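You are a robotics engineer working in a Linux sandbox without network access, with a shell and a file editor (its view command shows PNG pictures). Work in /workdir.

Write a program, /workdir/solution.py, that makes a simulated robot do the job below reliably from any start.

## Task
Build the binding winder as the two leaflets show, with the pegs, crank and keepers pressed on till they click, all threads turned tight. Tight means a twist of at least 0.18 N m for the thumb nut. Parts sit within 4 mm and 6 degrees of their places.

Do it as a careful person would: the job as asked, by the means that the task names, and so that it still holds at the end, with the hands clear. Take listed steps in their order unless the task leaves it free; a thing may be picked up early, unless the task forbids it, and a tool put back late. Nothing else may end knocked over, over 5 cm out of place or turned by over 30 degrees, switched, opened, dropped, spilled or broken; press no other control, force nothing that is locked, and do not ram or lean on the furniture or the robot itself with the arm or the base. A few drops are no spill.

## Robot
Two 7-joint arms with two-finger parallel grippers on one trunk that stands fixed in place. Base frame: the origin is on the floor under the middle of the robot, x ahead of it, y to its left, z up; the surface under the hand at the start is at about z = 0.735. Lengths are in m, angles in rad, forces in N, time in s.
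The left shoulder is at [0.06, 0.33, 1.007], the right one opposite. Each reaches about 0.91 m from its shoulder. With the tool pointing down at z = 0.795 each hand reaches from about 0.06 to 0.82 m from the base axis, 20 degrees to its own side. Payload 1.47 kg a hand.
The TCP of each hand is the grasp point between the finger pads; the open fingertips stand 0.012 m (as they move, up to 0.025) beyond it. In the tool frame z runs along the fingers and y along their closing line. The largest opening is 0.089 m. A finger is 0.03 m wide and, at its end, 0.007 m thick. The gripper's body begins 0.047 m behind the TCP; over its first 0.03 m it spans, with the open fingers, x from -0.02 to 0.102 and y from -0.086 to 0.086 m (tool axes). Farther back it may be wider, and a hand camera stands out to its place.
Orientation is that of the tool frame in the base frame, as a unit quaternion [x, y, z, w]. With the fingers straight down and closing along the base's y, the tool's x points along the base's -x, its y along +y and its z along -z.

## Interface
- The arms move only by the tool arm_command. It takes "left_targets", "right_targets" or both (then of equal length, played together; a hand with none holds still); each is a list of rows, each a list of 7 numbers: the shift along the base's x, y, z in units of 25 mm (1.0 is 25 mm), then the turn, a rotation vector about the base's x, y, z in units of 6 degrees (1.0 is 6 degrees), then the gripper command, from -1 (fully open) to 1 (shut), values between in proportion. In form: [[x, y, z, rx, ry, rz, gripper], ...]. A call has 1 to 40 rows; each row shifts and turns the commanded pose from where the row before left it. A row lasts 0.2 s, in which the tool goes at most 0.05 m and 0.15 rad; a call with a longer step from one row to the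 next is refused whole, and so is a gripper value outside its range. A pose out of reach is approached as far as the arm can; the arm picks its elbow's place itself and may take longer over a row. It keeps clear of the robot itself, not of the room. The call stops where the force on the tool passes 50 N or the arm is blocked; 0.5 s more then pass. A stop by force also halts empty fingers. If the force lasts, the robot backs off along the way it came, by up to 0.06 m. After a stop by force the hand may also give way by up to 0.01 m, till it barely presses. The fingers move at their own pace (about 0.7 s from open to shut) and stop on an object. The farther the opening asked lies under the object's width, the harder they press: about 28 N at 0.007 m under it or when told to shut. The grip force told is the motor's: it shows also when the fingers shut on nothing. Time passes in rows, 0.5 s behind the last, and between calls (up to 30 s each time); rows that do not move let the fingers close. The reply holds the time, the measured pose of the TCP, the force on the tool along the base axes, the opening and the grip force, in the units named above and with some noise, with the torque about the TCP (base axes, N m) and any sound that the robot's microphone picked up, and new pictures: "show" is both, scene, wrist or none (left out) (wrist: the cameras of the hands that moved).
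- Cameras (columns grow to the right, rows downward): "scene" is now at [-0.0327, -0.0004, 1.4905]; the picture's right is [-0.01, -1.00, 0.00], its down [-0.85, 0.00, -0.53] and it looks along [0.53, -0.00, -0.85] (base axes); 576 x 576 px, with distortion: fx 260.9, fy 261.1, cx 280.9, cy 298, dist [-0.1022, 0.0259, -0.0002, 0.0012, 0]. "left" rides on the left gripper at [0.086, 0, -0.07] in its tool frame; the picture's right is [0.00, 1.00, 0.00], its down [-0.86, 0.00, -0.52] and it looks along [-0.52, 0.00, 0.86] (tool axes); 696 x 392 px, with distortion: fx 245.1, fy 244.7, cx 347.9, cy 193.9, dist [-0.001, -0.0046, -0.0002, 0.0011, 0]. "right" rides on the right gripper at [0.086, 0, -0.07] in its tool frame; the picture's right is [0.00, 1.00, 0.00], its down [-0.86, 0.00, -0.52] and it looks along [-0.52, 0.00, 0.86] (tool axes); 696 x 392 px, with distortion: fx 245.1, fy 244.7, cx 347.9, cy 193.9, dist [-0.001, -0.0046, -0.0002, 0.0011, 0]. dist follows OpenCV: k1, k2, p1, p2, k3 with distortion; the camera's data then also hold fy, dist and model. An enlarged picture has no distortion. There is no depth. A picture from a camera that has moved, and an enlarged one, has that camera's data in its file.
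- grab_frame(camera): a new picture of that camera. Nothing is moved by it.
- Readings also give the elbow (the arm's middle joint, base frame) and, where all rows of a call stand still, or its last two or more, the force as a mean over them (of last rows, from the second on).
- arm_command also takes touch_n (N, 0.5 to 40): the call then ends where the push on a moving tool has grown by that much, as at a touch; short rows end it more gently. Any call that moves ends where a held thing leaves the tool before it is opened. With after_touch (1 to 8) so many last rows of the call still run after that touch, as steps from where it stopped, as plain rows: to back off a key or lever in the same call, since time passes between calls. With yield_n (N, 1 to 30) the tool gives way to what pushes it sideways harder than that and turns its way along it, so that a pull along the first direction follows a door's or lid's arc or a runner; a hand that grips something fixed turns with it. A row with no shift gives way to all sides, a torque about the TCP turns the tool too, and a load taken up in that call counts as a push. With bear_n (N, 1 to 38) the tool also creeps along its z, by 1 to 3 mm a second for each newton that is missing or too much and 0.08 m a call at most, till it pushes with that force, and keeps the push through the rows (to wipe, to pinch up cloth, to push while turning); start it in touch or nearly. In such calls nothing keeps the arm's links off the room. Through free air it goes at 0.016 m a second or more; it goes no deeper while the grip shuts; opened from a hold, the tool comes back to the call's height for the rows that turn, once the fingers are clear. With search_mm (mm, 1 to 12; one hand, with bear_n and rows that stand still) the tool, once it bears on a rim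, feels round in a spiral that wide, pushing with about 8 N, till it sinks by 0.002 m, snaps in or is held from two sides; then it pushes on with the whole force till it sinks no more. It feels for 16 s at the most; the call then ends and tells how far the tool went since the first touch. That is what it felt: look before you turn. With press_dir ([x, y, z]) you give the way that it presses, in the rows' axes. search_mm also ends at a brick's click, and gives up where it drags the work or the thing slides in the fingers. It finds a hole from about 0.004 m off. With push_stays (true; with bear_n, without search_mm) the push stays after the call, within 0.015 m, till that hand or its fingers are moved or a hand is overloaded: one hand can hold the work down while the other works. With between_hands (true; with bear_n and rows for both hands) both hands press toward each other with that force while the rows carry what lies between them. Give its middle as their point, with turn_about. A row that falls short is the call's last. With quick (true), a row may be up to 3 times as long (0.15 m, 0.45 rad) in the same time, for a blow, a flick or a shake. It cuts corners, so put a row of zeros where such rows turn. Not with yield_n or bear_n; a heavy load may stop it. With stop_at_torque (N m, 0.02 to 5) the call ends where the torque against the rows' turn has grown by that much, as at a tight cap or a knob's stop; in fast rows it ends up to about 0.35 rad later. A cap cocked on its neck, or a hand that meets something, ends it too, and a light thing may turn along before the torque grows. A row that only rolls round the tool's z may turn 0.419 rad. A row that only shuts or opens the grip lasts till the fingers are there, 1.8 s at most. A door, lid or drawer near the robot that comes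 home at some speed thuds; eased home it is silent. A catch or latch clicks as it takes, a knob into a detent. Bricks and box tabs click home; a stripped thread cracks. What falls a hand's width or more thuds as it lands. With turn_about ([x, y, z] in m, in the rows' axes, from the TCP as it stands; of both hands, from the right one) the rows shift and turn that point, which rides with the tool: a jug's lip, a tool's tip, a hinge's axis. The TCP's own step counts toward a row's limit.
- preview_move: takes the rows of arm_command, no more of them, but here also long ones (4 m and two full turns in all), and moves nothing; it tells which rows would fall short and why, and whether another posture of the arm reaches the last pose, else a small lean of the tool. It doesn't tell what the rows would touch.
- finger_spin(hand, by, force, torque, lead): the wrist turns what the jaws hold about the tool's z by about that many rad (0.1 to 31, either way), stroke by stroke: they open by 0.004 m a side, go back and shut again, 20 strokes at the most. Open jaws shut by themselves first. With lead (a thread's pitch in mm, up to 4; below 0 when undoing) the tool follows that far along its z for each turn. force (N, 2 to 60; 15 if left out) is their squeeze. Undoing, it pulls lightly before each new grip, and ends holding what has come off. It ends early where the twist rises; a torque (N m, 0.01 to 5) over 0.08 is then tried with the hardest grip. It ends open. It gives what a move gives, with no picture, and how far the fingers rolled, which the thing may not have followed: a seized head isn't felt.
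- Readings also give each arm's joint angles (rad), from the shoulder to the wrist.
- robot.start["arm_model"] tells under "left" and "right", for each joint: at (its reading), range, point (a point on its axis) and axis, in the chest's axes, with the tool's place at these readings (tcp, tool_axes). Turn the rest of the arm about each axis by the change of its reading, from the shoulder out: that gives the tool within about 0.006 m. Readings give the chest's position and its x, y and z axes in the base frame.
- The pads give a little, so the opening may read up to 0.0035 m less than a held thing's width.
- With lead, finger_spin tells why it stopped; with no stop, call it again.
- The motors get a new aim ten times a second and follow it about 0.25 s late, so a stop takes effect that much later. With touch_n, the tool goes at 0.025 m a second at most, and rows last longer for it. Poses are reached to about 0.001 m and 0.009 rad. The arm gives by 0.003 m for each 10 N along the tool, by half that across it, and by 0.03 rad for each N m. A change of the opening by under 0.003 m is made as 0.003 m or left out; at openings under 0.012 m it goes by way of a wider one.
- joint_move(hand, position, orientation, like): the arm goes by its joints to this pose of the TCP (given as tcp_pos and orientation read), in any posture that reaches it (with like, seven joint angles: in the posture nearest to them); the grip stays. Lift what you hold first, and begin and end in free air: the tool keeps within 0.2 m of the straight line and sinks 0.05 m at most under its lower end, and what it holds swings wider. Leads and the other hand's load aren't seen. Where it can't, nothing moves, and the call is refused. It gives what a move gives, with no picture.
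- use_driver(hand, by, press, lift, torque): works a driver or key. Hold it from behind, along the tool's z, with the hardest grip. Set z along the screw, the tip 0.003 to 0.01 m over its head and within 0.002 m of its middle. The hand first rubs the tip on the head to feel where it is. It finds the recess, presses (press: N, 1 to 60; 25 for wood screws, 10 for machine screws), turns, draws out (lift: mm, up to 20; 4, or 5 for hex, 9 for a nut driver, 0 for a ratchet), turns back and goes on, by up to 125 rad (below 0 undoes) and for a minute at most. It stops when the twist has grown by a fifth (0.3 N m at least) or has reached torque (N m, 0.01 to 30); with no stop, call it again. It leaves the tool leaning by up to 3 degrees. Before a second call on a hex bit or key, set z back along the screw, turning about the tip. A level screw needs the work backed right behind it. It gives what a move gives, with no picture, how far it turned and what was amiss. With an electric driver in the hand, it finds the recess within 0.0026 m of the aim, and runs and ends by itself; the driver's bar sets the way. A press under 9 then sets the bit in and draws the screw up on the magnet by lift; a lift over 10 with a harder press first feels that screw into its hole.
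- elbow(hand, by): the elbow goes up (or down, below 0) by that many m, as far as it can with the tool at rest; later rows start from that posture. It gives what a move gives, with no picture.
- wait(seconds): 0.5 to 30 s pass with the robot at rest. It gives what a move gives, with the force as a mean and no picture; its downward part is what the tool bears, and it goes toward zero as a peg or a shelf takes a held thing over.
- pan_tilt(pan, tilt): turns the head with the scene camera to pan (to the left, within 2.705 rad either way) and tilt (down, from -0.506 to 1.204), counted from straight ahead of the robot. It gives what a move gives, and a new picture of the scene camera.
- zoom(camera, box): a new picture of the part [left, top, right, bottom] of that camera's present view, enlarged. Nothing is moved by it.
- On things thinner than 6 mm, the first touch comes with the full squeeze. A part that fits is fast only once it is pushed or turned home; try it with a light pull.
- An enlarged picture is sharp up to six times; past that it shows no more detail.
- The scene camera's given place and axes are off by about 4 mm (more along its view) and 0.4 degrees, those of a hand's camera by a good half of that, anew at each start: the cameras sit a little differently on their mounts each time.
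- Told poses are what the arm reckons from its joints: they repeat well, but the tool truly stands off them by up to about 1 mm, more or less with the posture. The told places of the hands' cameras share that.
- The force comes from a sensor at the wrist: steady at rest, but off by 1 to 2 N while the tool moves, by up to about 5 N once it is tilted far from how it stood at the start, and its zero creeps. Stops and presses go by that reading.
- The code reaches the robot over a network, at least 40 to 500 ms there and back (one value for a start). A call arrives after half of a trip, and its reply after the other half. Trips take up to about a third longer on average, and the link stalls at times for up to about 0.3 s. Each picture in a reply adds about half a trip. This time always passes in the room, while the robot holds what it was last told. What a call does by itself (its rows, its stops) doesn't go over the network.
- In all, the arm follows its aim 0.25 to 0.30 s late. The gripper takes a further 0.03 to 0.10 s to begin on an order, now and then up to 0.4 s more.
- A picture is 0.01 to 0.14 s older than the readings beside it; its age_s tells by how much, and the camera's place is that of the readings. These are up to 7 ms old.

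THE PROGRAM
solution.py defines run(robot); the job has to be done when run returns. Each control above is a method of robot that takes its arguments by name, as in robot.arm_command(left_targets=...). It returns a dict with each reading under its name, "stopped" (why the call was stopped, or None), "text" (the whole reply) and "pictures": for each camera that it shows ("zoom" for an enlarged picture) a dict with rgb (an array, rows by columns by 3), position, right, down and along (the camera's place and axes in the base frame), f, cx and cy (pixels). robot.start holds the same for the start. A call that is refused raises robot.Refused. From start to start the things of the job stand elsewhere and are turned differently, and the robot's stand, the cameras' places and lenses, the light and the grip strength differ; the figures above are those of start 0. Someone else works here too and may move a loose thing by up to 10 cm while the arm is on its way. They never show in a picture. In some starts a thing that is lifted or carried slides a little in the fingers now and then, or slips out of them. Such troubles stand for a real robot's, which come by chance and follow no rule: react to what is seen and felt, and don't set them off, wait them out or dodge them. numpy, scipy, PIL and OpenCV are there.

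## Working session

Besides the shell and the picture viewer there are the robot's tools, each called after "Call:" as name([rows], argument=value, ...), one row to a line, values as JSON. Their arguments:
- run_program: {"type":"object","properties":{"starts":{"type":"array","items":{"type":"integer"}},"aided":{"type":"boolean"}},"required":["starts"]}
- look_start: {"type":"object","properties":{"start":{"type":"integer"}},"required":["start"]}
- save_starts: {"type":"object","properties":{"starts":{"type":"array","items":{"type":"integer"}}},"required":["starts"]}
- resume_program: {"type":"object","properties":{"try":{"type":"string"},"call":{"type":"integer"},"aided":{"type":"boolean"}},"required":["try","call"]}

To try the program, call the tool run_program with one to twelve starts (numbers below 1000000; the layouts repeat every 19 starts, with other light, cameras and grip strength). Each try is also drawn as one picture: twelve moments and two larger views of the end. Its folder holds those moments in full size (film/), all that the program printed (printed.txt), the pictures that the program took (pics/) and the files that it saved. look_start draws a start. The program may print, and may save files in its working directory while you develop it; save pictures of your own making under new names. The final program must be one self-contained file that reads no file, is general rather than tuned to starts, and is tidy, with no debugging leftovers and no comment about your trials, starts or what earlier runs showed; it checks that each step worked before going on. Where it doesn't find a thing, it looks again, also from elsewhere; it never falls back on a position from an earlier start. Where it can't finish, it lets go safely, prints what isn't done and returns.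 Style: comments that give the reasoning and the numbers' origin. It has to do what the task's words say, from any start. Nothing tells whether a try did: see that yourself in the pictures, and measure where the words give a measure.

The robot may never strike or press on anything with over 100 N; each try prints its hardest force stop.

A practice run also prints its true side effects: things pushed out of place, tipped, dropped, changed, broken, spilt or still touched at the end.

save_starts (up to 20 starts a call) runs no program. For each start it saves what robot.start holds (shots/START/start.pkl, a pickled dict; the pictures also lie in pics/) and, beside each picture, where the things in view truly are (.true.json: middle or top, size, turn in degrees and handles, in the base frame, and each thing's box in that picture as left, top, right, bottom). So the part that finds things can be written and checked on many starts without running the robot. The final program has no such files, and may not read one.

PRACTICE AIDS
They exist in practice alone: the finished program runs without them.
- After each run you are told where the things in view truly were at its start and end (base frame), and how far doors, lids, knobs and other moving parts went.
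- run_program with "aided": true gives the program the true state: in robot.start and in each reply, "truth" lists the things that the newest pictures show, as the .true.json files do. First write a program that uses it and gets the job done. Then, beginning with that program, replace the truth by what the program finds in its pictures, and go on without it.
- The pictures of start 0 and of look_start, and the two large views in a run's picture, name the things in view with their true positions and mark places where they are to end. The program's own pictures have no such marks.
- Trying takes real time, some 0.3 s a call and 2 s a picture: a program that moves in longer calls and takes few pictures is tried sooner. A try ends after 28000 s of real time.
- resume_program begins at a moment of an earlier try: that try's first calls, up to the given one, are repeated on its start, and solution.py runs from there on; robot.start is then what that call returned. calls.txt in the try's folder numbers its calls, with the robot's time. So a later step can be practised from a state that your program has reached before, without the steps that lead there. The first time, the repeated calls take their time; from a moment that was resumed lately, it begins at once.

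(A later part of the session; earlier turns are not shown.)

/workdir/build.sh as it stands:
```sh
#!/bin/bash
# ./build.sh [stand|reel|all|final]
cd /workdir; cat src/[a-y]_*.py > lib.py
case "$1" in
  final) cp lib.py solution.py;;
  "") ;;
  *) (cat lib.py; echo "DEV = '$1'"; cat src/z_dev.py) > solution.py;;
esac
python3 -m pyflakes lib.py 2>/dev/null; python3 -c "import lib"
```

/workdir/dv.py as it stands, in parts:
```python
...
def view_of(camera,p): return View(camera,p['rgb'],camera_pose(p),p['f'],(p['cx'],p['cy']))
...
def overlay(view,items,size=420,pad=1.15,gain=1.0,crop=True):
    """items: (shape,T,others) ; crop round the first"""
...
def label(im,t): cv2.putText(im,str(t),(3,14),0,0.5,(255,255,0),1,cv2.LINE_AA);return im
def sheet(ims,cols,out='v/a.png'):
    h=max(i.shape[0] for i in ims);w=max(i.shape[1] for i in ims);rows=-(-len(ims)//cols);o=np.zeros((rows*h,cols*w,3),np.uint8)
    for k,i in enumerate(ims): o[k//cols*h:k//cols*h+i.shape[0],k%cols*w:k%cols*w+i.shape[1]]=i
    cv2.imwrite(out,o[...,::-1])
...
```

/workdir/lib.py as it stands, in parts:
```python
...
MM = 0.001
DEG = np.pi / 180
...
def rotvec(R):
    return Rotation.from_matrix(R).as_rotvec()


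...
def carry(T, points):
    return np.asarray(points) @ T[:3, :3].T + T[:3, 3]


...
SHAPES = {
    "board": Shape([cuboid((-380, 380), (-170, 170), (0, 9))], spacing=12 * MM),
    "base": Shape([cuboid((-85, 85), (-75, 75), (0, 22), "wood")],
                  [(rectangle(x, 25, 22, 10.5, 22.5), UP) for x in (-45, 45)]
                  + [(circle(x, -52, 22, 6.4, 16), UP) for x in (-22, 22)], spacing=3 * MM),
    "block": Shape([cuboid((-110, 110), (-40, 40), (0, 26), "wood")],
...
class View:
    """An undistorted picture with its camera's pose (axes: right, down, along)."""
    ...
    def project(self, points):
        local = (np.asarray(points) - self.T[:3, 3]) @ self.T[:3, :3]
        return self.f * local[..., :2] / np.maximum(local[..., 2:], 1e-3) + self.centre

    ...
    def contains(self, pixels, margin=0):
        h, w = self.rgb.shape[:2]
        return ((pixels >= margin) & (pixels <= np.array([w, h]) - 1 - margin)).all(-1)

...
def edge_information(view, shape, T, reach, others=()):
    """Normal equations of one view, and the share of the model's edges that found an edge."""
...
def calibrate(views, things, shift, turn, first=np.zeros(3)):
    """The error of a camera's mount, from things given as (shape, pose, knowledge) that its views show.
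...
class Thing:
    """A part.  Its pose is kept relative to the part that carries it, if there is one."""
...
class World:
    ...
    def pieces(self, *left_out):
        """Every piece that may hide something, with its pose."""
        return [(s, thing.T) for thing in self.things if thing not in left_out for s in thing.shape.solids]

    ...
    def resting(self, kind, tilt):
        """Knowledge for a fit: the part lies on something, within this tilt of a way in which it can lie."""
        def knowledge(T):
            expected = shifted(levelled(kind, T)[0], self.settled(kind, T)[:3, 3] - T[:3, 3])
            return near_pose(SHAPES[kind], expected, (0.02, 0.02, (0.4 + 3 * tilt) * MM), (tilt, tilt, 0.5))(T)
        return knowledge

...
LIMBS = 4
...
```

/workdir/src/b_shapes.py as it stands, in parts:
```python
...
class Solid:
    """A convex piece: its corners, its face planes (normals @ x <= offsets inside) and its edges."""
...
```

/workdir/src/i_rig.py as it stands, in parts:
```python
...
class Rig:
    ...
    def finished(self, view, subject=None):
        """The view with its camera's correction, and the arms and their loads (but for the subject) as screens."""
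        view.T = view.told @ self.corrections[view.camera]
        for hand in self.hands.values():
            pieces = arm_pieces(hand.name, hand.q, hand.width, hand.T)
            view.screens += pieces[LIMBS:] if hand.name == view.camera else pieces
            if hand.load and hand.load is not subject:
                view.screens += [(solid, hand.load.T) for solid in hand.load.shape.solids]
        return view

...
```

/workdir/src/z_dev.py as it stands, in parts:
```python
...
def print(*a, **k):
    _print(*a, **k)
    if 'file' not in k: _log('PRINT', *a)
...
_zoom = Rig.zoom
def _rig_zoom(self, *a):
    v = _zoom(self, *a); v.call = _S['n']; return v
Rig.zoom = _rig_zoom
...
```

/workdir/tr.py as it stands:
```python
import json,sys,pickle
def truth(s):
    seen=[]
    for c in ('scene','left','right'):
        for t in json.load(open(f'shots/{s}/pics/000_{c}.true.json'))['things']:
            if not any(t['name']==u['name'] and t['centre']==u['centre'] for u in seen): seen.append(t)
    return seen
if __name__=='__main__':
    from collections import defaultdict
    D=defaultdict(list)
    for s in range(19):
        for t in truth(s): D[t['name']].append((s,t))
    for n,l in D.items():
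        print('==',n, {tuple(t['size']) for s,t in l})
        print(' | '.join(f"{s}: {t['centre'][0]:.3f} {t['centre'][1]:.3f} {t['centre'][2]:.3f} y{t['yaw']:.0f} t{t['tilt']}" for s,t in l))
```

```bash
cd /workdir; cat src/f_world.py
```

```text
# ---------------------------------------------------------------------------------------------
# What is where
# ---------------------------------------------------------------------------------------------

FLATS = ("base", "block")       # these stay where they are, and the other parts go on them


class Thing:
    """A part.  Its pose is kept relative to the part that carries it, if there is one."""

    def __init__(self, kind, T):
        self.kind, self.carrier, self.offset = kind, None, T

    @property
    def shape(self):
        return SHAPES[self.kind]

    @property
    def T(self):
        return self.offset if self.carrier is None else self.carrier.T @ self.offset

    @T.setter
    def T(self, T):
        self.offset = T if self.carrier is None else inverse(self.carrier.T) @ T

    @property
    def middle(self):
        return carry(self.T, self.shape.centre)

    @property
    def corners(self):
        return carry(self.T, self.shape.corners)

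    def put(self, T, carrier=None):
        self.carrier = carrier
        self.T = T


class World:
    def __init__(self, board, leaflets):
        self.board, self.leaflets, self.things = board, leaflets, []

    def all(self, kind):
        return [thing for thing in self.things if thing.kind == kind]

    def loose(self):
        return [thing for thing in self.things if thing.carrier is None and thing.kind not in FLATS]

    def pieces(self, *left_out):
        """Every piece that may hide something, with its pose."""
        return [(s, thing.T) for thing in self.things if thing not in left_out for s in thing.shape.solids]

    def table(self):
        """Corners of the table top as far back as the leaflets: 1.25 m wide, the board near its front."""
        return carry(self.board, rectangle(0, 0.13, 0, 0.585, 0.32))

    def floor(self, points, kind=None):
        """Height of what lies under the points: table, board, or the top of the base or block."""
        height = np.full(len(points), TABLE_Z)
        flats = [thing for thing in self.things if thing.kind in FLATS and kind not in FLATS]
        for T, shape in [(self.board, SHAPES["board"])] + [(thing.T, thing.shape) for thing in flats]:
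            size = shape.corners.max(0)
            over = (np.abs(carry(inverse(T), points)[:, :2]) < size[:2]).all(1)
            if shape is not SHAPES["board"]:
                # What merely touches the side of the base or block does not lie on it.
                over &= points[:, 2] > T[2, 3] + size[2] - 5 * MM
            height[over] = np.maximum(height[over], T[2, 3] + size[2])
        return height

    def settled(self, kind, T):
        """The pose lowered or raised until the part touches what is under it."""
        skin = carry(T, SHAPES[kind].skin)
        return shifted(T, -UP * (skin[:, 2] - self.floor(skin, kind)).min())

    def at_edge(self, kind, T):
        """The outward directions of those edges of the board that run under the part."""
        local = carry(inverse(self.board) @ T, SHAPES[kind].corners)
        return [self.board[:3, k] * side for k, half in ((0, 0.38), (1, 0.17)) for side in (-1, 1)
                if (side * local[:, k]).min() - 6 * MM < half < (side * local[:, k]).max() + 6 * MM]

    def resting(self, kind, tilt):
        """Knowledge for a fit: the part lies on something, within this tilt of a way in which it can lie."""
        def knowledge(T):
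            expected = shifted(levelled(kind, T)[0], self.settled(kind, T)[:3, 3] - T[:3, 3])
            return near_pose(SHAPES[kind], expected, (0.02, 0.02, (0.4 + 3 * tilt) * MM), (tilt, tilt, 0.5))(T)
        return knowledge

    def fit_resting(self, views, kind, T, reach, others=()):
        """Poses of a loose part near T, level and aslant, each with the share of its edges that were found."""
        shape = SHAPES[kind]
        fits = [fit(views, shape, levelled(kind, T)[0], self.resting(kind, 0.005), reach, others)]
        starts, middle = [T], carry(fits[0][0], shape.centre)
        if shape.radius < 0.05:
            starts += [turned(fits[0][0], rot(np.cross(UP, outward) * a * DEG), middle)
                       for outward in self.at_edge(kind, T) for a in (15, 33)]
        return fits + [fit(views, shape, start, self.resting(kind, 0.3), reach, others) for start in starts]

    def overlaps(self, kind, T):
        """Whether the part would lie well inside another."""
        skin = carry(T, SHAPES[kind].skin[::3])
        return any(solid.gap(carry(inverse(thing.T), skin)).min() < -4 * MM for thing in self.things
                   if norm(thing.middle - T[:3, 3]) < thing.shape.radius + 2 * SHAPES[kind].radius
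                   for solid in thing.shape.solids)

    def oddity(self, kind, T):
        """A pose that is seldom seen has to fit better by this much to be believed."""
        level, usual = levelled(kind, T)
        slant = norm(rotvec(level[:3, :3] @ T[:3, :3].T))
        return 0.1 * (not usual) + min(1, slant / (3 * DEG)) * (0.03 if self.at_edge(kind, T) else 0.12)


def nearest_twin(kind, T, expected):
    """Of the poses in which the part looks as it does at T, the one that is turned least from the expected one."""
    twins = [T @ twin for twin in [np.eye(4), *TWINS.get(kind, [])]]
    if kind in ROUND:
        between = [P[:3, :3].T @ expected[:3, :3] for P in twins]
        twins = [P @ spin(np.arctan2(R[1, 0] - R[0, 1], R[0, 0] + R[1, 1])) for P, R in zip(twins, between)]
    return max(twins, key=lambda P: np.sum(P[:3, :3] * expected[:3, :3]))


def distance(kind, T, other):
    """How far the part's farthest corner moves between two poses."""
    corners = SHAPES[kind].corners
    return np.linalg.norm(carry(nearest_twin(kind, T, other), corners) - carry(other, corners), axis=1).max()


def levelled(kind, T):
    """The pose turned into the nearest way in which the part can lie, and whether that is its usual way."""
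    up = T[2, :3]
    sides = [(S[:3, :3] @ side, k) for k, side in enumerate(RESTS[kind]) for S in [np.eye(4), *TWINS.get(kind, [])]]
    if kind in ROUND:
        sides = [(heading(np.arctan2(up[1], up[0])) * np.hypot(*side[:2]) + UP * side[2], k) for side, k in sides]
    side, k = max(sides, key=lambda s: s[0] @ up)
    usual = k == 0 or kind == "reel" or (kind == "crank" and k == 1)
    return turned(T, swing(T[:3, :3] @ side, UP), carry(T, SHAPES[kind].centre)), usual


# ---------------------------------------------------------------------------------------------
# Finding the parts by colour and outline
# ---------------------------------------------------------------------------------------------

class Colours:
    """For each colour a map of the view: 1 where it shows, -1 on bare board or table, 0 where nothing can be told."""

    def __init__(self, view, world):
        self.view = view
        self.open = view.cover([world.table()]) & ~view.cover(
            [carry(T, solid.corners) for solid, T in world.leaflets + view.screens])
        logs = np.log(cv2.GaussianBlur(view.rgb.astype(np.float32), (0, 0), 1) + 8)
        on_board = view.cover([carry(world.board, SHAPES["board"].corners)])
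        # Board and table are grey: they give the white balance.  Parts differ from them by over 0.25 in hue.
        tint = logs[..., ::2] - logs[..., 1:2]
        grey = self.open & (np.abs(tint).max(2) < 0.25)
        if grey.sum() < 200:
            grey = np.ones_like(grey)
        red, blue = np.moveaxis(tint - np.median(tint[grey][::7], 0), 2, 0)
        # The table is 0.6 brighter than the board (in logarithms); soft shadows go with a wide median.
        light = logs[..., 1] + 0.6 * on_board
        light -= np.median(light[grey][::7])
        coarse = np.clip(np.where(grey, light, 0)[::6, ::6] * 60 + 160, 0, 255).astype(np.uint8)
        window = int(np.clip(0.11 / view.pixel_size(view.on_plane(view.centre, BOARD_Z)) / 12, 3, 40)) * 2 + 1
        light -= (cv2.resize(cv2.medianBlur(coarse, window), light.shape[::-1]).astype(np.float32) - 160) / 60
        coloured = np.hypot(red, blue) > 0.22
        hue = np.arctan2(blue, red) / DEG
        masks = {name: coloured & (low < hue) & (hue <= high) for name, low, high in (
            ("pink", 12, 70), ("red", -17, 12), ("brown", -56, -17), ("wood", -70, -45), ("gold", -110, -66))}
        masks["teal"] = red < -0.25
        masks["brown"] &= (hue > -49) | (light < 0)
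        dark = np.clip(-(light + 0.22) / 0.1, -1, 1)
        self.maps = {name: np.where(mask, 1, np.where(coloured | (dark == 1), -0.3, -1)) for name, mask in masks.items()}
        # The shade beside the leaflets is as dark as a black part.
        shade = view.cover([carry(T, solid.corners * (1.2, 1, 1)) for solid, T in world.leaflets])
        self.maps["black"] = np.where(coloured, -0.3, dark) * ~shade
        self.maps = {name: (values * self.open).astype(np.float32) for name, values in self.maps.items()}

    def strike_out(self, shape, T):
        """Take a known part's own colours off the maps.  Dark wood in shade may pass for black."""
        for solid in shape.solids:
            if solid.colour:
                covered = cv2.dilate(self.view.cover([carry(T, solid.corners)]).astype(np.uint8), np.ones((5, 5)))
                for colour in [solid.colour] + ["black"] * (solid.colour == "brown"):
                    np.minimum(self.maps[colour], np.where(covered, -0.2, 1), out=self.maps[colour])

    def silhouettes(self, shape, T, scale):
        """Small masks of the shape, one for each colour; their middle is where the shape's middle shows."""
        middle = carry(T, shape.centre)
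        half = int(1.35 * shape.radius / self.view.pixel_size(middle) * scale) + 4
        pixel, masks = self.view.project(middle), {}
        for solid in shape.solids:
            if solid.colour:
                points = ((self.view.project(carry(T, solid.corners)) - pixel) * scale + half) * 16
                mask = masks.setdefault(solid.colour, np.zeros((2 * half + 1,) * 2, np.uint8))
                cv2.fillConvexPoly(mask, cv2.convexHull(points.astype(np.int32)), 1, shift=4)
        return masks, half

    def agreement(self, shape, T, scale=None, around=0):
        """How well the colours suit the shape (1 at best), at its place or shifted by up to so many small pixels."""
        scale = scale or min(1, 24 * self.view.pixel_size(carry(T, shape.centre)) / shape.radius)
        masks, half = self.silhouettes(shape, T, scale)
        corner = self.view.project(carry(T, shape.centre)) * scale - half - around
        total, area = 0, max(1, sum(int(mask.sum()) for mask in masks.values()))
        for colour, mask in masks.items():
            patch = cv2.warpAffine(self.maps[colour], np.c_[np.eye(2) * scale, -corner], (2 * (half + around) + 1,) * 2)
            rim = cv2.dilate(mask, np.ones((7, 7))) - cv2.dilate(mask, np.ones((3, 3)))
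            total = total + cv2.matchTemplate(patch, mask.astype(np.float32), cv2.TM_CCORR) \
                - cv2.matchTemplate(np.maximum(patch, 0), rim.astype(np.float32), cv2.TM_CCORR)
        return total / area

    def guesses(self, world, kind):
        """Rough poses of this kind of part, from every patch of its main colour."""
        view, shape = self.view, SHAPES[kind]
        colour = next(solid.colour for solid in shape.solids if solid.colour)
        patches = cv2.morphologyEx((self.maps[colour] > 0.5).astype(np.uint8), cv2.MORPH_OPEN, np.ones((3, 3)))
        count, _, boxes, _ = cv2.connectedComponentsWithStats(cv2.dilate(patches, np.ones((5, 5))))
        for left, top, width, height, area in sorted(boxes[1:count].tolist(), key=lambda box: -box[4])[:8]:
            pixel = np.array([left + width / 2, top + height / 2])
            size = view.pixel_size(view.on_plane(pixel, BOARD_Z))
            if area * size ** 2 < 0.12 * shape.radius ** 2:
                continue
            scale = min(1, 20 * size / shape.radius)
            around, found = int(max(width, height) * scale / 2) + 6, []
            for side, up in enumerate(RESTS[kind]):
                still = kind in ROUND and abs(up[2]) > 0.99
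                for yaw in np.arange(0, 1 if still else 360, 12) * DEG:
                    R = rot(UP * yaw) @ swing(up, UP)
                    rise = (R @ shape.centre)[2] - (shape.corners @ R[2]).min()
                    T = pose(R, view.on_plane(pixel, BOARD_Z + rise) - R @ shape.centre)
                    merits = self.agreement(shape, T, scale, around)
                    for _ in range(2):
                        _, merit, _, place = cv2.minMaxLoc(merits)
                        found.append((merit, side, R, rise, pixel + (np.array(place) - around) / scale))
                        cv2.circle(merits, place, 10, -1, -1)
            kept = []
            for merit, side, R, rise, where in sorted(found, key=lambda f: -f[0]):
                alike = [k for k in kept if norm(k[0] - where) * size < 0.5 * shape.radius]
                same_side = [k for k in alike if k[1] == side]
                if merit < max([0.12] + [k[3] - 0.3 for k in alike]) or len(alike) > 5 or len(same_side) > 2 or any(
                        norm(rotvec(k[2] @ S[:3, :3] @ R.T)) < 20 * DEG
                        for k in same_side for S in [np.eye(4), *TWINS.get(kind, [])]):
                    continue
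                kept.append((where, side, R, merit))
                floors = world.floor(view.on_plane(where, BOARD_Z + rise) + circle(0, 0, 0.1, 12 * MM, 8), kind)
                for z in {*floors, min(floors.min(), BOARD_Z)}:
                    yield pose(R, view.on_plane(where, z + rise) - R @ shape.centre)

    def rating(self, world, kind, T, share):
        """One figure for how believable a pose is: by its edges, its colours, and how much it accounts for."""
        shape = SHAPES[kind]
        agreement = float(self.agreement(shape, T)[0, 0])
        if agreement < 0.15 or share < 0.35 or world.overlaps(kind, T):
            return 0
        length = len(visible_edges(self.view, shape, T)[0]) * shape.spacing
        return share + agreement + 0.2 * np.log(max(length, MM) / 0.2) - world.oddity(kind, T)


def find_parts(view, world, kinds, expected=None):
    """The parts of these kinds (one for each entry) that the view shows and the world lacks; they are added to it.

    A pose that is expected is tried as well, and what is found close to it is believed more readily.
    """
    colours, missing, candidates, found = Colours(view, world), list(kinds), [], []
    for thing in world.things:
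        colours.strike_out(thing.shape, thing.T)
    for kind in dict.fromkeys(kinds):
        shape, guesses = SHAPES[kind], list(colours.guesses(world, kind))
        if expected is not None:
            guesses += [expected, slide_onto_edges(view, shape, expected, 8 * MM, world.pieces())]
        for guess in guesses:
            others = world.pieces() if expected is not None else ()
            candidates += [(kind, *f) for f in world.fit_resting([view], kind, guess, 3 * MM + 0.05 * shape.radius, others)]

    def rating(kind, T, share):
        near = expected is not None and distance(kind, T, expected) < 6 * MM
        return max(colours.rating(world, kind, T, share), near * (share + 0.15 - world.oddity(kind, T))) + 0.05 * near

    while missing:
        rated = sorted(((rating(*c), c) for c in candidates if c[0] in missing), key=lambda r: -r[0])
        candidates = [candidate for merit, candidate in rated if merit > 0.8]
        if not candidates:
            break
        kind, T, _ = candidates.pop(0)
        found.append(Thing(kind, T))
        world.things.append(found[-1])
        missing.remove(kind)
        colours.strike_out(SHAPES[kind], T)
    return found
```

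```bash
cd /workdir; cat > t10.py <<'E'
from dv import *
import json,glob
def pv(run,n,cam):
    j=json.load(open(f'runs/{run}/pics/{n:03d}_zoom.json'));j['rgb']=cv2.imread(f'runs/{run}/pics/{n:03d}_zoom.png')[...,::-1].copy();return view_of(cam,j)
ims=[]
for run,ns,k,kind in(('013_start3',(32,34,36),1,'block'),('013_start0',None,0,'base')):
    R=pickle.load(open(f'runs/{run}/rec.pkl','rb'));T=R[k]['after']
    Z=sorted(int(p[-12:-9]) for p in glob.glob(f'runs/{run}/pics/*_zoom.png'))
    ns=ns or Z[7:10]
    V=[pv(run,n,'right') for n in ns]
    W=World(R[k]['world']['board'],[])
    C,(T2,),sh=calibrate(V,[(SHAPES[kind],T,W.resting(kind,.005))],2.5*MM,.3*DEG)
    print(sh,C[:3,3]*1000,rotvec(C[:3,:3])/DEG,[edge_information(v,SHAPES[kind],T2,.5*MM)[2] for v in V])
    ims+=[overlay(v,[(SHAPES[kind],T2)],600,crop=False) for v in V]
sheet(ims,3)
E
python3 t10.py; grep -n "M[0-9]" runs/013_start0/log.txt | head -3
```

```text
0.8250320712209875 [ 0.23  0.15 -2.94] [-0.07 -0.   -0.04] [0.8083555724810113, 0.7984902238787792, 0.8644037521922964]
0.928268929957084 [-0.82  2.27 -3.99] [ 0.17 -0.17 -0.1 ] [0.932548388350549, 0.9177482955712605, 0.9345030919736859]
9:  14   26.7  M0 refind base True share 0.86 moved [ 0.6 -0.5 -3.4] turn [ 0.7  0.4 -0.5]  1s | truth off [ 0.7  2.5 -4.8] tilt 0.6/0 yaw -89.4/-89.0
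19:  32   49.5  M1 refind base True share 0.86 moved [ 1.  -0.3 -3.4] turn [ 0.7  0.4 -0.3]  1s | truth off [ 1.   2.6 -4.9] tilt 0.5/0 yaw -89.2/-89.0
28:  49   68.3  M2 refind base True share 0.84 moved [ 0.1 -4.5 -3.3] turn [ 0.  -0.4 -0.4]  1s | truth off [-0.2 -1.6 -4.3] tilt 0.4/0 yaw -89.3/-89.0
```

View /workdir/v/a.png

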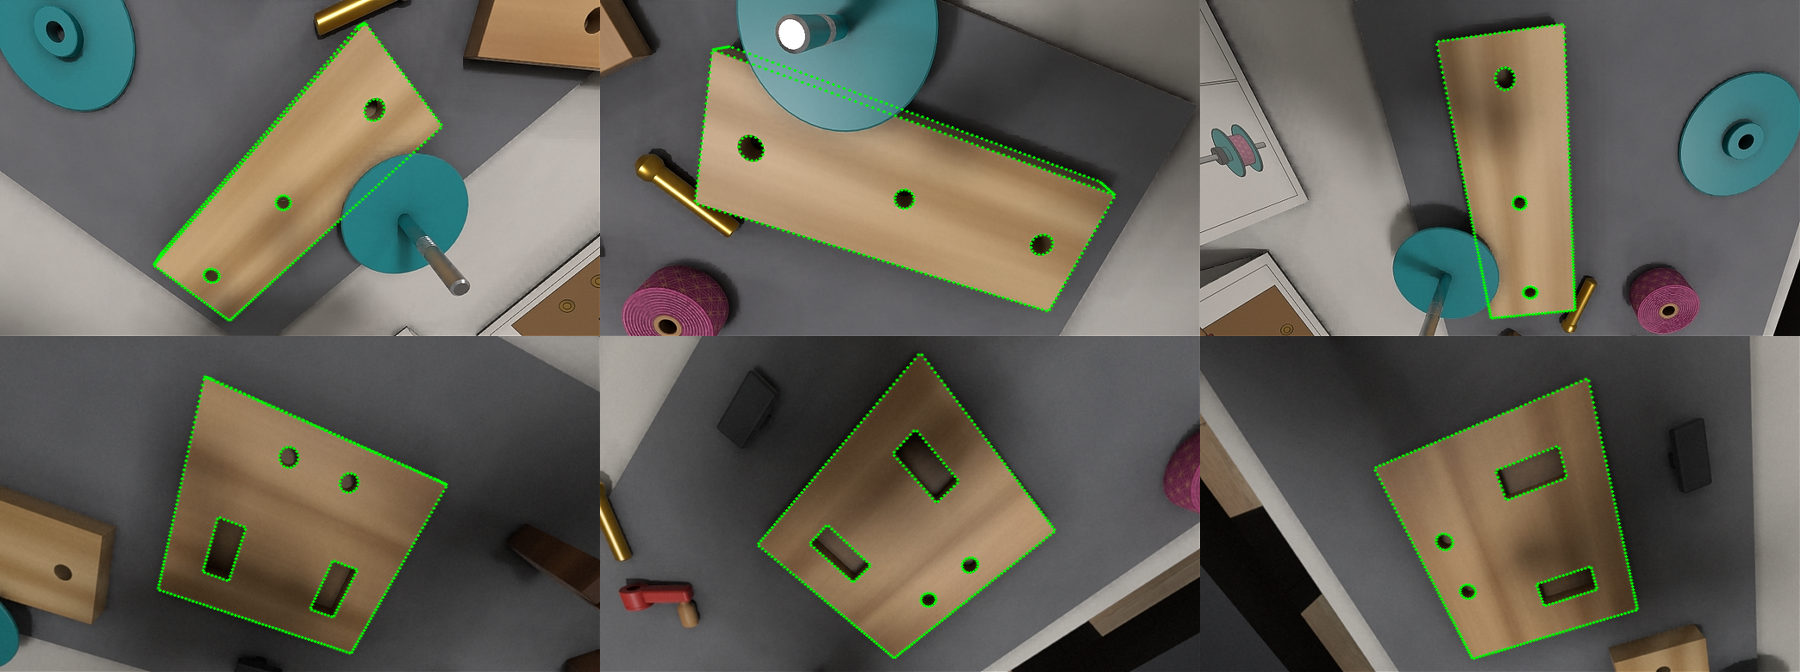

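```bash
cd /workdir; cat src/g_arm.py
```

```text
# ---------------------------------------------------------------------------------------------
# The arms.  Lengths and limits are those of robot.start["arm_model"], with all joints at zero.
# ---------------------------------------------------------------------------------------------

SHOULDER = {"left": np.array([0.06, 0.33, 1.007]), "right": np.array([0.06, -0.33, 1.007])}
SIDE = {"left": 1, "right": -1}
OTHER = {"left": "right", "right": "left"}
JOINT_SIGN = {"left": np.array([-1.0, 1, -1, 1, -1, 1, -1]), "right": np.ones(7)}
JOINT_LOW = np.array([-3.054, -2.024, -3.054, -0.052, -3.054, -1.658, -3.054])
JOINT_HIGH = np.array([3.054, 2.059, 3.054, 3.159, 3.054, 3.106, 3.054])
UPPER_ARM, FOREARM, WRIST = np.array([0.0525, 0, 0.293]), np.array([-0.0775, 0, 0.3425]), np.array([-0.076, 0, 0.2468])
STRETCHED = 0.3998              # the elbow's angle when upper arm and forearm are in line
FLANGE_TO_TOOL = np.diag([-1.0, -1, 1])
# Balls that enclose upper arm, elbow, forearm and wrist; arm_balls gives their middles.
BALL_RADII = np.array([0.075, 0.075, 0.075, 0.085, 0.06, 0.055, 0.055, 0.06, 0.05, 0.045])
CAMERA_MOUNT = pose(np.c_[EY, unit([-0.8566, 0, -0.516]), unit([-0.516, 0, 0.8566])], (0.0856, 0, -0.07))


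def about(axis, angles):
    """Rotations about y (axis 1) or z (axis 2), for an array of angles."""
    i, j = (axis + 1) % 3, (axis + 2) % 3
    R = np.zeros(np.shape(angles) + (3, 3))
    R[..., axis, axis] = 1
    R[..., i, i] = R[..., j, j] = np.cos(angles)
    R[..., j, i] = np.sin(angles)
    R[..., i, j] = -R[..., j, i]
    return R


def links(hand, q):
    """Each link's rotation, and the places of elbow, wrist and TCP.  q may hold many postures."""
    q = np.asarray(q) * JOINT_SIGN[hand]
    R = list(itertools.accumulate((about(2 - k % 2, q[..., k]) for k in range(7)), np.matmul))
    elbow = SHOULDER[hand] + R[2] @ UPPER_ARM
    wrist = elbow + R[3] @ FOREARM
    return R, elbow, wrist, wrist + R[5] @ WRIST


def tool_at(hand, q):
    R, _, _, tcp = links(hand, q)
    return pose(R[6] @ FLANGE_TO_TOOL, tcp)


def arm_balls(hand, q):
    R, elbow, wrist, tcp = links(hand, q)
    upper = [SHOULDER[hand] + (elbow - SHOULDER[hand]) * share for share in (0, 0.33, 0.66, 1)]
    lower = [wrist - R[3][..., 2] * back for back in (0.26, 0.17, 0.085, 0)]
    return np.stack(upper + lower + [tcp - R[5][..., 2] * back for back in (0.25, 0.195)], -2)


def postures(hand, T):
    """Postures that reach a tool pose.  With the last joint given, the others follow in closed form."""
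    q7 = np.linspace(-2.95, 2.95, 149)
    R6 = T[:3, :3] @ FLANGE_TO_TOOL @ about(2, -q7)
    to_wrist = T[:3, 3] - R6 @ WRIST - SHOULDER[hand]
    a, b = norm(UPPER_ARM), norm(FOREARM)
    bend = ((to_wrist ** 2).sum(1) - a * a - b * b) / (2 * a * b)
    q4 = STRETCHED + np.arccos(np.clip(bend, -1, 1))
    in_forearm = about(1, -q4) @ UPPER_ARM + FOREARM
    in_wrist = np.einsum("nji,nj->ni", R6, to_wrist)
    ratio = in_forearm[:, 2] / np.maximum(np.hypot(in_wrist[:, 0], in_wrist[:, 2]), 1e-9)
    good = (np.abs(bend) < 0.97) & (np.abs(ratio) < 1)
    q7, R6, to_wrist, q4, in_forearm, in_wrist, ratio = (
        x[good] for x in (q7, R6, to_wrist, q4, in_forearm, in_wrist, ratio))
    found = []
    for wrist_side in (1, -1):
        q6 = np.arctan2(-in_wrist[:, 0], in_wrist[:, 2]) + wrist_side * np.arccos(ratio)
        R5 = R6 @ about(1, -q6)
        v = np.einsum("nji,nj->ni", R5, to_wrist)
        q5 = np.arctan2(0, in_forearm[:, 0]) - np.arctan2(v[:, 1], v[:, 0])
        R3 = R5 @ about(2, -q5) @ about(1, -q4)
        for s in (1, -1):
            found.append(np.c_[np.arctan2(s * R3[:, 1, 2], s * R3[:, 0, 2]), s * np.arccos(np.clip(R3[:, 2, 2], -1, 1)),
                               np.arctan2(s * R3[:, 2, 1], -s * R3[:, 2, 0]), q4, q5, q6, q7])
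    Q = wrap(np.vstack(found)) * JOINT_SIGN[hand]
    return Q[((Q > JOINT_LOW + 0.1) & (Q < JOINT_HIGH - 0.1)).all(1)]


def strain(hand, Q):
    """How awkward postures are: best with the elbow up, untwisted, and away from limits and a stretched arm."""
    room = np.minimum(Q - JOINT_LOW, JOINT_HIGH - Q)
    return (4 * (1.3 - links(hand, Q)[1][..., 2]) + 0.15 * Q[..., 2] ** 2 + 0.06 * Q[..., 4] ** 2 + 0.05 * Q[..., 0] ** 2
            + 4 * (np.maximum(0, 0.45 - room) ** 2).sum(-1) + 3 * np.maximum(0, STRETCHED + 0.7 - Q[..., 3]) ** 2)


def easiest_posture(hand, T):
    Q = postures(hand, T)
    return Q[strain(hand, Q).argmin()]


# Parked here, an arm is out of the other's way and of the head camera's view of the table, and off the wall.
PARKED = {"left": easiest_posture("left", tool_down((0.33, 0.38, 1.18), -35 * DEG)),
          "right": easiest_posture("right", tool_down((0.33, -0.31, 1.18), 35 * DEG))}


def follow(hand, q, T):
    """The posture near q that reaches a nearby tool pose; None if that runs into a limit."""
    for _ in range(12):
        R, elbow, wrist, tcp = links(hand, q)
        miss = np.r_[T[:3, 3] - tcp, 0.3 * cv2.Rodrigues(T[:3, :3] @ FLANGE_TO_TOOL @ R[6].T)[0].ravel()]
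        if norm(miss) < 0.5 * MM:
            inside = (q > JOINT_LOW + 0.08).all() and (q < JOINT_HIGH - 0.08).all()
            return q if inside and q[3] > STRETCHED + 0.22 else None
        axes = np.array([R[k][:, 2 - k % 2] for k in range(7)]) * JOINT_SIGN[hand][:, None]
        levers = tcp - np.array([SHOULDER[hand]] * 3 + [elbow, wrist, wrist, tcp])
        J = np.hstack([np.cross(axes, levers), 0.3 * axes]).T
        step = J.T @ np.linalg.solve(J @ J.T + 1e-4 * np.eye(6), miss)
        q = q + step * min(1, 0.4 / norm(step))
    return None


# ---------------------------------------------------------------------------------------------
# The grippers
# ---------------------------------------------------------------------------------------------

FULL_OPENING = 0.0888


def fingertip(width):
    """How far the fingertips stand beyond the TCP: they swing forward on 55 mm links as they close."""
    return 0.012 + np.sqrt(0.055 ** 2 - (0.035465 - (FULL_OPENING - width) / 2) ** 2) - 0.042039


class Hull:
    """Convex pieces, each with a margin, packed for testing many points at once."""

    def __init__(self, solids, margins):
        self.solids, self.margins = solids, margins
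        self.corners = np.vstack([s.corners for s in solids])
        self.corner_margins = np.repeat(margins, [len(s.corners) for s in solids])
        self.low, self.high = self.corners.min(0) - max(margins), self.corners.max(0) + max(margins)
        self.normals = np.vstack([s.normals for s in solids])
        self.offsets = np.concatenate([s.offsets + m for s, m in zip(solids, margins)])
        self.starts = np.cumsum([0] + [len(s.offsets) for s in solids[:-1]])

    def gaps(self, points):
        return np.maximum.reduceat(self.normals @ points.T - self.offsets[:, None], self.starts).min(0)

    def gap(self, points, limit):
        """The least distance to any of the points, up to the limit."""
        points = points[((points > self.low - limit) & (points < self.high + limit)).all(1)]
        return min(limit, self.gaps(points).min()) if len(points) else limit


def bracket(outline, half_width, side=1):
    return Solid([(x, side * y, z) for x in (-half_width, half_width) for y, z in outline])


GRIPPER_BODY = [
    Solid([(a * x, b * y, z) for a in (-1, 1) for b in (-1, 1)
           for x, y, z in ((20, 32, -47), (24, 51, -75), (37.5, 51, -110), (37.5, 45, -150))]),
    lathe([(39, -150), (53, -158), (53, -172), (39, -182)], sides=8),
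    cuboid((-58, -30), (-22, 22), (-120, -82)),
    Solid([(x, y, z) for y in (-14, 14) for x, z in ((75, -78), (96, -66), (110, -87), (88, -101), (30, -132), (30, -115))])]


@functools.lru_cache(maxsize=None)
def gripper_mm(width):
    half, tip = width / 2, fingertip(width * MM) / MM
    knuckle = np.interp(width, (0, 30, 89), (53, 66, 86)), np.interp(width, (0, 30, 89), (-36, -44, -68))
    solids, margins = [], []
    for side in (-1, 1):
        solids += [bracket([(half, tip), (half + 6.8, tip), (half + 6.8, tip - 40), (half, tip - 40)], 15.5, side),
                   bracket([(half + 3, tip - 7), (half + 7, tip - 7), (half + 13, tip - 11), (half + 13, tip - 42),
                            (half + 3, tip - 42)], 9, side),
                   bracket([(half + 4, tip - 41), (half + 17, tip - 39), (half + 32, tip - 55), knuckle, (45, -95),
                            (15, -75)], 11, side)]
        margins += [0, 0, 1.5 * MM]
    return Hull(solids + GRIPPER_BODY, margins + [3 * MM] * len(GRIPPER_BODY))


def gripper(width):
    """The gripper at this opening, in the tool's frame."""
    return gripper_mm(int(np.clip(round(width / MM), 0, 88)))


LIMBS = 4


def arm_pieces(hand, q, width, tool):
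    """An arm's limbs and then its gripper as (solid, pose), for telling what they hide in a picture."""
    rays = np.array([unit(d) for d in itertools.product((-1, 0, 1), repeat=3) if any(d)])
    balls = [middle + rays * 1.15 * radius for middle, radius in zip(arm_balls(hand, q), BALL_RADII)]
    shoulder = SHOULDER[hand] + np.vstack([rays * 0.12, rays * 0.08 - 0.3 * UP])
    limbs = [shoulder] + [np.vstack(balls[a:b]) for a, b in ((0, 4), (3, 8), (7, 10))]
    return [(Solid(limb / MM), np.eye(4)) for limb in limbs] + [(solid, tool) for solid in gripper(width).solids]


# ---------------------------------------------------------------------------------------------
# Clearances
# ---------------------------------------------------------------------------------------------

# The table ends this far from the board's middle.  Behind its ends are a wall (right) and another table's things (left).
TABLE_END = 0.625


class Room:
    """What one hand has to keep clear of: the things (but for those left out), the furniture and the other arm.

    The margins shrink with care, from 1 down to 0.
    """

    def __init__(self, world, left_out=(), other_arm=None, extra=(), care=1.0):
        self.care = care
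        placed = [(thing.shape, thing.T) for thing in world.things if thing not in left_out] + list(extra)
        self.clouds = [carry(T, shape.skin) for shape, T in placed]
        # Large flat pieces are tested against the gripper's corners too, which could slip between skin points.
        large = [(SHAPES["board"].solids[0], world.board)] + [
            (shape.solids[0], T) for shape, T in placed if len(shape.solids) == 1 and shape.radius > 0.1]
        self.large = [(solid, inverse(T)) for solid, T in large]
        self.leaflets = [(solid, inverse(T)) for solid, T in world.leaflets]
        self.across = inverse(world.board)[0]
        self.balls, self.radii = np.zeros((0, 3)), np.zeros(0)
        if other_arm:
            hand, q, width = other_arm
            self.balls, self.radii = arm_balls(hand, q), BALL_RADII
            edges = np.vstack([solid.edges for solid in gripper(width).solids])
            self.clouds.append(carry(tool_at(hand, q), along_edges(edges, 6 * MM)[0]))
        self.coarse = np.vstack([np.zeros((1, 3))] + [cloud[::12] for cloud in self.clouds])
        self.centres = np.array([(cloud.min(0) + cloud.max(0)) / 2 for cloud in self.clouds]).reshape(-1, 3)
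        self.sizes = np.array([np.linalg.norm(cloud - c, axis=1).max() for cloud, c in zip(self.clouds, self.centres)])

    def furniture_gap(self, points):
        """Distances to the leaflets (with up to 8 mm for how well they are known), the wall and the next table's things."""
        sideways = points @ self.across[:3] + self.across[3]
        gaps = [TABLE_END - sideways, np.maximum(TABLE_END + 0.035 + sideways, points[..., 2] - 1.02)]
        return np.min(gaps + [solid.gap(carry(back, points)) - (12 * self.care - 4) * MM for solid, back in self.leaflets], 0)

    def floor_gap(self, hull, T):
        corners = carry(T, hull.corners)
        gaps = np.min([corners[:, 2] - TABLE_Z] + [solid.gap(carry(back, corners)) for solid, back in self.large], 0)
        return (gaps - hull.corner_margins).min()

    def things_gap(self, hull, T, limit):
        """The hull's distance from everything but the floor, up to the limit."""
        back = inverse(T)
        gap = min(limit, (self.furniture_gap(carry(T, hull.corners)) - hull.corner_margins).min())
        if len(self.balls):
            gap = min(gap, (hull.gaps(carry(back, self.balls)) - self.radii).min())
        for k in np.nonzero(hull.gaps(carry(back, self.centres)) < self.sizes + limit)[0]:
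            gap = min(gap, hull.gap(carry(back, self.clouds[k]), limit))
        return gap

    def way_gap(self, way):
        """The least gap over (hull, pose) pairs, up to 10 mm; 0 if it is too small to go by."""
        (hull, T), least, limit = way[0], (0.3 + 1.7 * self.care) * MM, 10 * MM
        if hull.gap(carry(inverse(T), self.coarse), least) < least:
            return 0
        for hull, T in way:
            limit = self.things_gap(hull, T, limit)
            if limit < least:
                return 0
        return limit

    def arm_gap(self, hand, q):
        """The least distance of the arm's links from anything; q may hold many postures."""
        balls = arm_balls(hand, q)
        gaps = np.minimum(self.furniture_gap(balls), balls[..., 2] - BOARD_Z) - BALL_RADII
        gaps[..., 0] = 1            # the shoulder stays where it is
        gap = gaps.min(-1)
        for centre, radius in [*zip(self.balls, self.radii), (np.array([-0.03, 0, 1.0]), 0.16),
                               (np.array([-0.03, 0, 1.25]), 0.13), (np.array([-0.05, 0, 1.47]), 0.11)]:
            gap = np.minimum(gap, (np.linalg.norm(balls - centre, axis=-1) - BALL_RADII - radius).min(-1))
        if np.ndim(q) == 1:
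            distances = np.linalg.norm(self.coarse - balls[4:, None], axis=-1).min(1)
            gap = min(gap, (distances - BALL_RADII[4:]).min())
        return gap

    def posture(self, hand, path, near=None):
        """The best posture for the first tool pose from which the arm can follow the others, and its cost."""
        Q = postures(hand, path[0])
        Q = Q[self.arm_gap(hand, Q) > 0.01] if len(Q) else Q
        if not len(Q):
            return None
        costs = strain(hand, Q) + (0 if near is None else 0.05 * ((Q - near) ** 2).sum(1))
        for _ in range(4):
            k = costs.argmin()
            if costs[k] > 6:
                break
            q, worst = Q[k], 0
            for T in path:
                q = follow(hand, q, T)
                if q is None or self.arm_gap(hand, q) < 0.004:
                    break
                worst = max(worst, strain(hand, q))
            else:
                return Q[k], (costs[k] + worst) / 2
            costs = np.where(np.abs(Q - Q[k]).max(1) < 0.35, np.inf, costs)
        return None

    def stance(self, hand, candidates, width, stand_off):
        """Of (cost, tool pose) pairs, the best that the empty hand gets to along its fingers: (cost, pose, first posture)."""
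        hull, best = gripper(width), None
        for cost, T in sorted(candidates, key=lambda c: c[0]):
            if best and cost > best[0]:
                break
            way = [shifted(T, -T[:3, 2] * stand_off * share) for share in (0, 0.3, 0.6, 1)]
            gap = self.floor_gap(hull, T) > MM and self.way_gap([(hull, P) for P in way])
            posture = gap and self.posture(hand, [way[-1], T])
            if posture and (best is None or cost + 4 * MM / gap + 0.6 * posture[1] < best[0]):
                best = cost + 4 * MM / gap + 0.6 * posture[1], T, posture[0]
        return best


# ---------------------------------------------------------------------------------------------
# Routes through free air.  joint_move turns all joints evenly from one posture to the next.
# ---------------------------------------------------------------------------------------------

def between(a, b):
    return a + np.linspace(0, 1, 3 + int(np.abs(b - a).sum() / 0.07))[:, None] * (b - a)


def short_legs(hand, a, b):
    """Stops on the way from a to b, so that no leg bows out or sinks by as much as joint_move forbids."""
    tcp = links(hand, between(a, b))[3]
    bow = np.linalg.norm(tcp - np.linspace(tcp[0], tcp[-1], len(tcp)), axis=1).max()
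    if bow < 0.13 and tcp[:, 2].min() > min(tcp[0, 2], tcp[-1, 2]) - 0.03 and np.abs(b - a).max() < 2.9:
        return [b]
    return short_legs(hand, a, (a + b) / 2) + short_legs(hand, (a + b) / 2, b)


def find_route(room, hand, start, goal, hull, chance):
    """Postures that lead from start to goal, the hull 25 mm clear of all once it is away from the ends; or None."""
    def gap(q):
        T = tool_at(hand, q)
        return min(room.floor_gap(hull, T), room.things_gap(hull, T, 0.03), room.arm_gap(hand, q) + 0.012)

    def corners(q):
        return carry(tool_at(hand, q), hull.corners[::6])

    ends = [(corners(q), gap(q) - 1.5 * MM) for q in (start, goal)]

    def wanted(q):
        return min(0.025, *(least + 0.15 * np.linalg.norm(corners(q) - end, axis=1).max() for end, least in ends))

    @functools.lru_cache(maxsize=None)
    def clear(a, b):
        steps = between(np.array(a), np.array(b))
        return all(gap(q) > wanted(q) for first in (2, 0, 1, 3) for q in steps[first::4])

    def ways_out(q):
        T = tool_at(hand, q)
        inward = unit((SHOULDER[hand] - T[:3, 3]) * (1, 1, 0))
        shifts = (0.07 * UP, 0.16 * UP, 0.1 * UP + 0.08 * inward, 0.06 * UP - 0.08 * T[:3, 2], -0.06 * T[:3, 2])
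        return [[]] + [[out] for out in (follow(hand, q, shifted(T, shift)) for shift in shifts) if out is not None]

    outs = sorted(itertools.product(ways_out(start), ways_out(goal)), key=lambda o: len(o[0]) + len(o[1]))
    middle = (start + goal) / 2
    vias = [[], [(middle + PARKED[hand]) / 2], [PARKED[hand]]] + [
        [np.clip(middle + (PARKED[hand] - middle) * chance.random() + chance.normal(0, 0.4, 7), JOINT_LOW + 0.2, JOINT_HIGH - 0.2)]
        for _ in range(60)]
    for via, (out, back) in itertools.product(vias, outs):
        stops = [start, *out, *via, *back, goal]
        if all(clear(tuple(a), tuple(b)) for a, b in zip(stops, stops[1:])):
            return [stop for a, b in zip(stops, stops[1:]) for stop in short_legs(hand, a, b)]
    return None
```

```bash
cd /workdir; python3 - <<'E'
import re
p='src/i_rig.py';s=open(p).read()
s=s.replace("            view.screens += pieces[LIMBS:] if hand.name == view.camera else pieces\n","            # A hand's camera sees neither its own arm nor its own housing, which is the last piece.\n            view.screens += pieces[LIMBS:-1] if hand.name == view.camera else pieces\n")
open(p,'w').write(s)
p='src/z_dev.py';s=open(p).read()
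s=s.replace("v = _zoom(self, *a); v.call = _S['n']; return v","v = _zoom(self, *a); v.call = _S['z'] = _S.get('z', 0) + 1; return v")
open(p,'w').write(s)
E
cat >> dv.py <<'E'
import glob,json
def recs(run): return pickle.load(open(f'runs/{run}/rec.pkl','rb'))
def rviews(run,rec):
    Z=sorted(glob.glob(f'runs/{run}/pics/*_zoom.png'),key=lambda p:int(p.split('/')[-1].split('_')[0]));out=[]
    for p in rec['views']:
        rgb=cv2.imread(Z[p['call']-1])[...,::-1].copy() if p['call'] else cv2.imdecode(p['png'],1)
        v=View(p['camera'],rgb,p['T'],p['f'],p['centre']);v.screens=[(Solid(c/MM),T) for c,T in p['screens']];out.append(v)
    return out
def rworld(rec):
    w=rec['world'];W=World(w['board'],[(Solid(c/MM),T) for c,T in w['leaflets']]);W.things=[Thing(k,T) for k,T,_ in w['things']];return W
def rshow(run,ks,size=300,gain=1.3,pad=1.3):
    R=recs(run);ims=[]
    for k in ks:
        r=R[k];W=rworld(r);oth=() if r['name']=='measure_load' else W.pieces(W.things[r['index']])
        for v in rviews(run,r):
            sh=SHAPES[r['kind']];px=v.project(carry(r['after'],sh.centre))
            if v.contains(px,-100): ims.append(label(overlay(v,[(sh,r['after'],oth)],size,pad,gain),f"M{k} {r['kind']}"))
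    return ims
E
cat > rs.py <<'E'
from dv import *
a=sys.argv[1:];sheet(rshow(a[0],[int(k) for k in a[3:]],int(a[2])),int(a[1]))
E
./build.sh stand; cat src/b_shapes.py | sed -n 95,200p
```

```text
            rows.append(r)
        self.points, rows = np.vstack(points), np.vstack(rows)
        self.tangents = rows[:, 3:6] - rows[:, :3]
        self.tangents /= np.linalg.norm(self.tangents, axis=1, keepdims=True)
        self.sides = rows[:, 6:9], rows[:, 9:12]
        # Rims and creases of over 50 degrees show whenever they face the camera, other edges only as outline.
        self.sharp = ((self.sides[0] * self.sides[1]).sum(1) < 0.64) | (np.arange(len(rows)) >= on_solid)
        self.skin = self.cover_surface(max(2.5 * MM, spacing * 1.5))

    def cover_surface(self, spacing):
        """Points all over the surface, for testing clearances."""
        found = []
        for solid in self.solids:
            low, high = solid.corners.min(0), solid.corners.max(0)
            axes = [np.linspace(a, b, int(np.ceil((b - a) / spacing)) + 1) for a, b in zip(low, high)]
            grid = np.stack(np.meshgrid(*axes, indexing="ij"), -1).reshape(-1, 3)
            gaps = (grid @ solid.normals.T - solid.offsets).astype(np.float32)
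            near = np.abs(gaps.max(1)) < 0.55 * spacing
            face = gaps[near].argmax(1)
            onto = grid[near] - solid.normals[face] * gaps[near].max(1)[:, None]
            found += [onto[solid.gap(onto) < 0.2 * MM], solid.corners]
        return np.vstack(found)

    def moved(self, T):
        """Pieces and rims in another frame, to be joined into a larger shape."""
        return ([Solid(carry(T, s.corners) / MM, s.colour) for s in self.solids],
                [(carry(T, polygon * MM) / MM, T[:3, :3] @ normal) for polygon, normal in self.rims])


def bore(radius, bottom, top):
    return [(circle(0, 0, top, radius), UP), (circle(0, 0, bottom, radius), -UP)]


def prong(side):
    outline = [(5.8, 0), (22, 0), (22, 92), (7.6, 92), (5.8, 88)]
    return Solid([(x, side * y, z) for x in (-10, 10) for y, z in outline], "brown")


# Each part has its origin in the middle of its underside and z along the way it is put on.
SHAPES = {
    "board": Shape([cuboid((-380, 380), (-170, 170), (0, 9))], spacing=12 * MM),
    "base": Shape([cuboid((-85, 85), (-75, 75), (0, 22), "wood")],
                  [(rectangle(x, 25, 22, 10.5, 22.5), UP) for x in (-45, 45)]
                  + [(circle(x, -52, 22, 6.4, 16), UP) for x in (-22, 22)], spacing=3 * MM),
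    "block": Shape([cuboid((-110, 110), (-40, 40), (0, 26), "wood")],
                   [(circle(x, 0, 26, r, 16), UP) for x, r in ((-85, 6.5), (0, 5.5), (85, 6.5))], spacing=3 * MM),
    "axle": Shape([lathe([(4, 0), (5, 1), (5, 26)], sides=24), lathe([(12.5, 26), (12.5, 32)], "teal"),
                   lathe([(44.3, 32), (45, 32.7), (45, 36.3), (44.3, 37)], "teal", 64),
                   lathe([(5, 37), (5, 133), (4, 134)], sides=24)], [(circle(0, 0, 134, 4, 24), UP)], spacing=2 * MM),
    "roll": Shape([lathe([(28, 0), (28, 32)], "pink", 48)], bore(8.7, 0, 32) + bore(5.7, 0, 32), spacing=2 * MM),
    "disc": Shape([lathe([(44.3, 0), (45, 0.7), (45, 4.3), (44.3, 5)], "teal", 64),
                   lathe([(12.5, 5), (12.5, 13)], "teal")], bore(5.4, 0, 13), spacing=2 * MM),
    "nut": Shape([lathe([(15.5, 0), (15.5, 12)], "black", 12)], bore(5.7, 0, 12), spacing=1 * MM),
    "crank": Shape([lathe([(11, 0), (11, 17)], "red"), rounded((7, 46), (-7, 7), (0.5, 12.5), 2.5, "red"),
                    lathe([(4, 12), (4, 16)], "wood", 16, 38),
                    lathe([(4, 16), (7, 19.5), (7, 36.5), (5, 38.5)], "wood", 24, 38)],
                   [(circle(0, 0, 0, 5.3), -UP)], spacing=1 * MM),
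    "peg": Shape([lathe([(5, 0), (6, 1), (6, 50.5)], "gold", 24),
                  lathe([(6, 50.5), (8, 55), (8, 59), (5.2, 61.8), (2.5, 63)], "gold", 24)], spacing=1 * MM),
    "upright": Shape([prong(-1), prong(1), cuboid((-10, 10), (-5.8, 5.8), (0, 71), "brown")]),
    "keeper": Shape([rounded((-10, 10), (-22, 22), (9.5, 20), 1.5, "black"),
                     cuboid((-9.7, 9.7), (-5.3, 5.3), (0, 10), "black")], spacing=1 * MM),
}


def joined(*pieces):
    """One shape from (shape, pose) pairs."""
    moved = [shape.moved(T) for shape, T in pieces]
    return Shape(sum((m[0] for m in moved), []), sum((m[1] for m in moved), []), spacing=2 * MM)


# Heights of the reel's parts on the axle, in mm.  The nut meets the thread 9 mm above its seat.
SEATS = {"roll": 37, "disc": 69, "nut": 82, "crank": 120}
THREAD_START = 91
ROUND_NUT = Shape([lathe([(15.2, 0), (15.2, 12)], "black")])    # on the reel its turn is not known
REEL = [(SHAPES["axle"], np.eye(4))]
for layer in SEATS:
    REEL.append((ROUND_NUT if layer == "nut" else SHAPES[layer], at_mm(0, 0, SEATS[layer])))
    SHAPES["axle+" + layer] = joined(*REEL)
SHAPES["reel"] = SHAPES.pop("axle+crank")

# Turns that leave a part looking the same; parts in ROUND may also be turned about z at will.
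HALF_TURN = spin(np.pi)
TWINS = {"upright": [HALF_TURN], "keeper": [HALF_TURN], "block": [HALF_TURN],
         "roll": [pose(rot(EX * np.pi), (0, 0, 32 * MM))], "nut": [pose(rot(EX * np.pi), (0, 0, 12 * MM))]}
ROUND = ("axle", "roll", "disc", "nut", "peg", "axle+roll", "axle+disc", "axle+nut")


def resting_side(shape, middle_mm, up):
    """Which way is up for a part that lies on the face of its hull that is under its middle."""
    planes = ConvexHull(shape.corners).equations
    rate = -planes[:, :3] @ unit(up)
    depth = -(planes[:, :3] @ np.array(middle_mm) * MM + planes[:, 3]) / np.maximum(rate, 1e-9)
    return -planes[depth.argmin(), :3]


# The ways each part can lie, as the direction in the part that then points up; the usual one first.
RESTS = {kind: [resting_side(SHAPES[kind], middle, up) for up in ups] for kind, middle, ups in (
    ("base", (0, 0, 11), [UP]), ("block", (0, 0, 13), [UP]),
    ("axle", (0, 0, 50), [UP, EX, EX + UP]), ("roll", (0, 0, 16), [UP, EX]), ("disc", (0, 0, 3), [UP, -UP]),
    ("nut", (0, 0, 6), [UP, heading(15 * DEG)]), ("peg", (0, 0, 33), [EX, UP]),
    ("crank", (15, 0, 11), [EY, -EY, UP, -UP]), ("upright", (0, 0, 44), [UP, EX, EY]),
    ("keeper", (0, 0, 13), [UP, -UP, EX, EY + UP, EY]),
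    ("reel", (0, 0, 55), [heading(a * 45 * DEG) for a in (4, 3, 5, 2, 6, 1, 7)]))}
```

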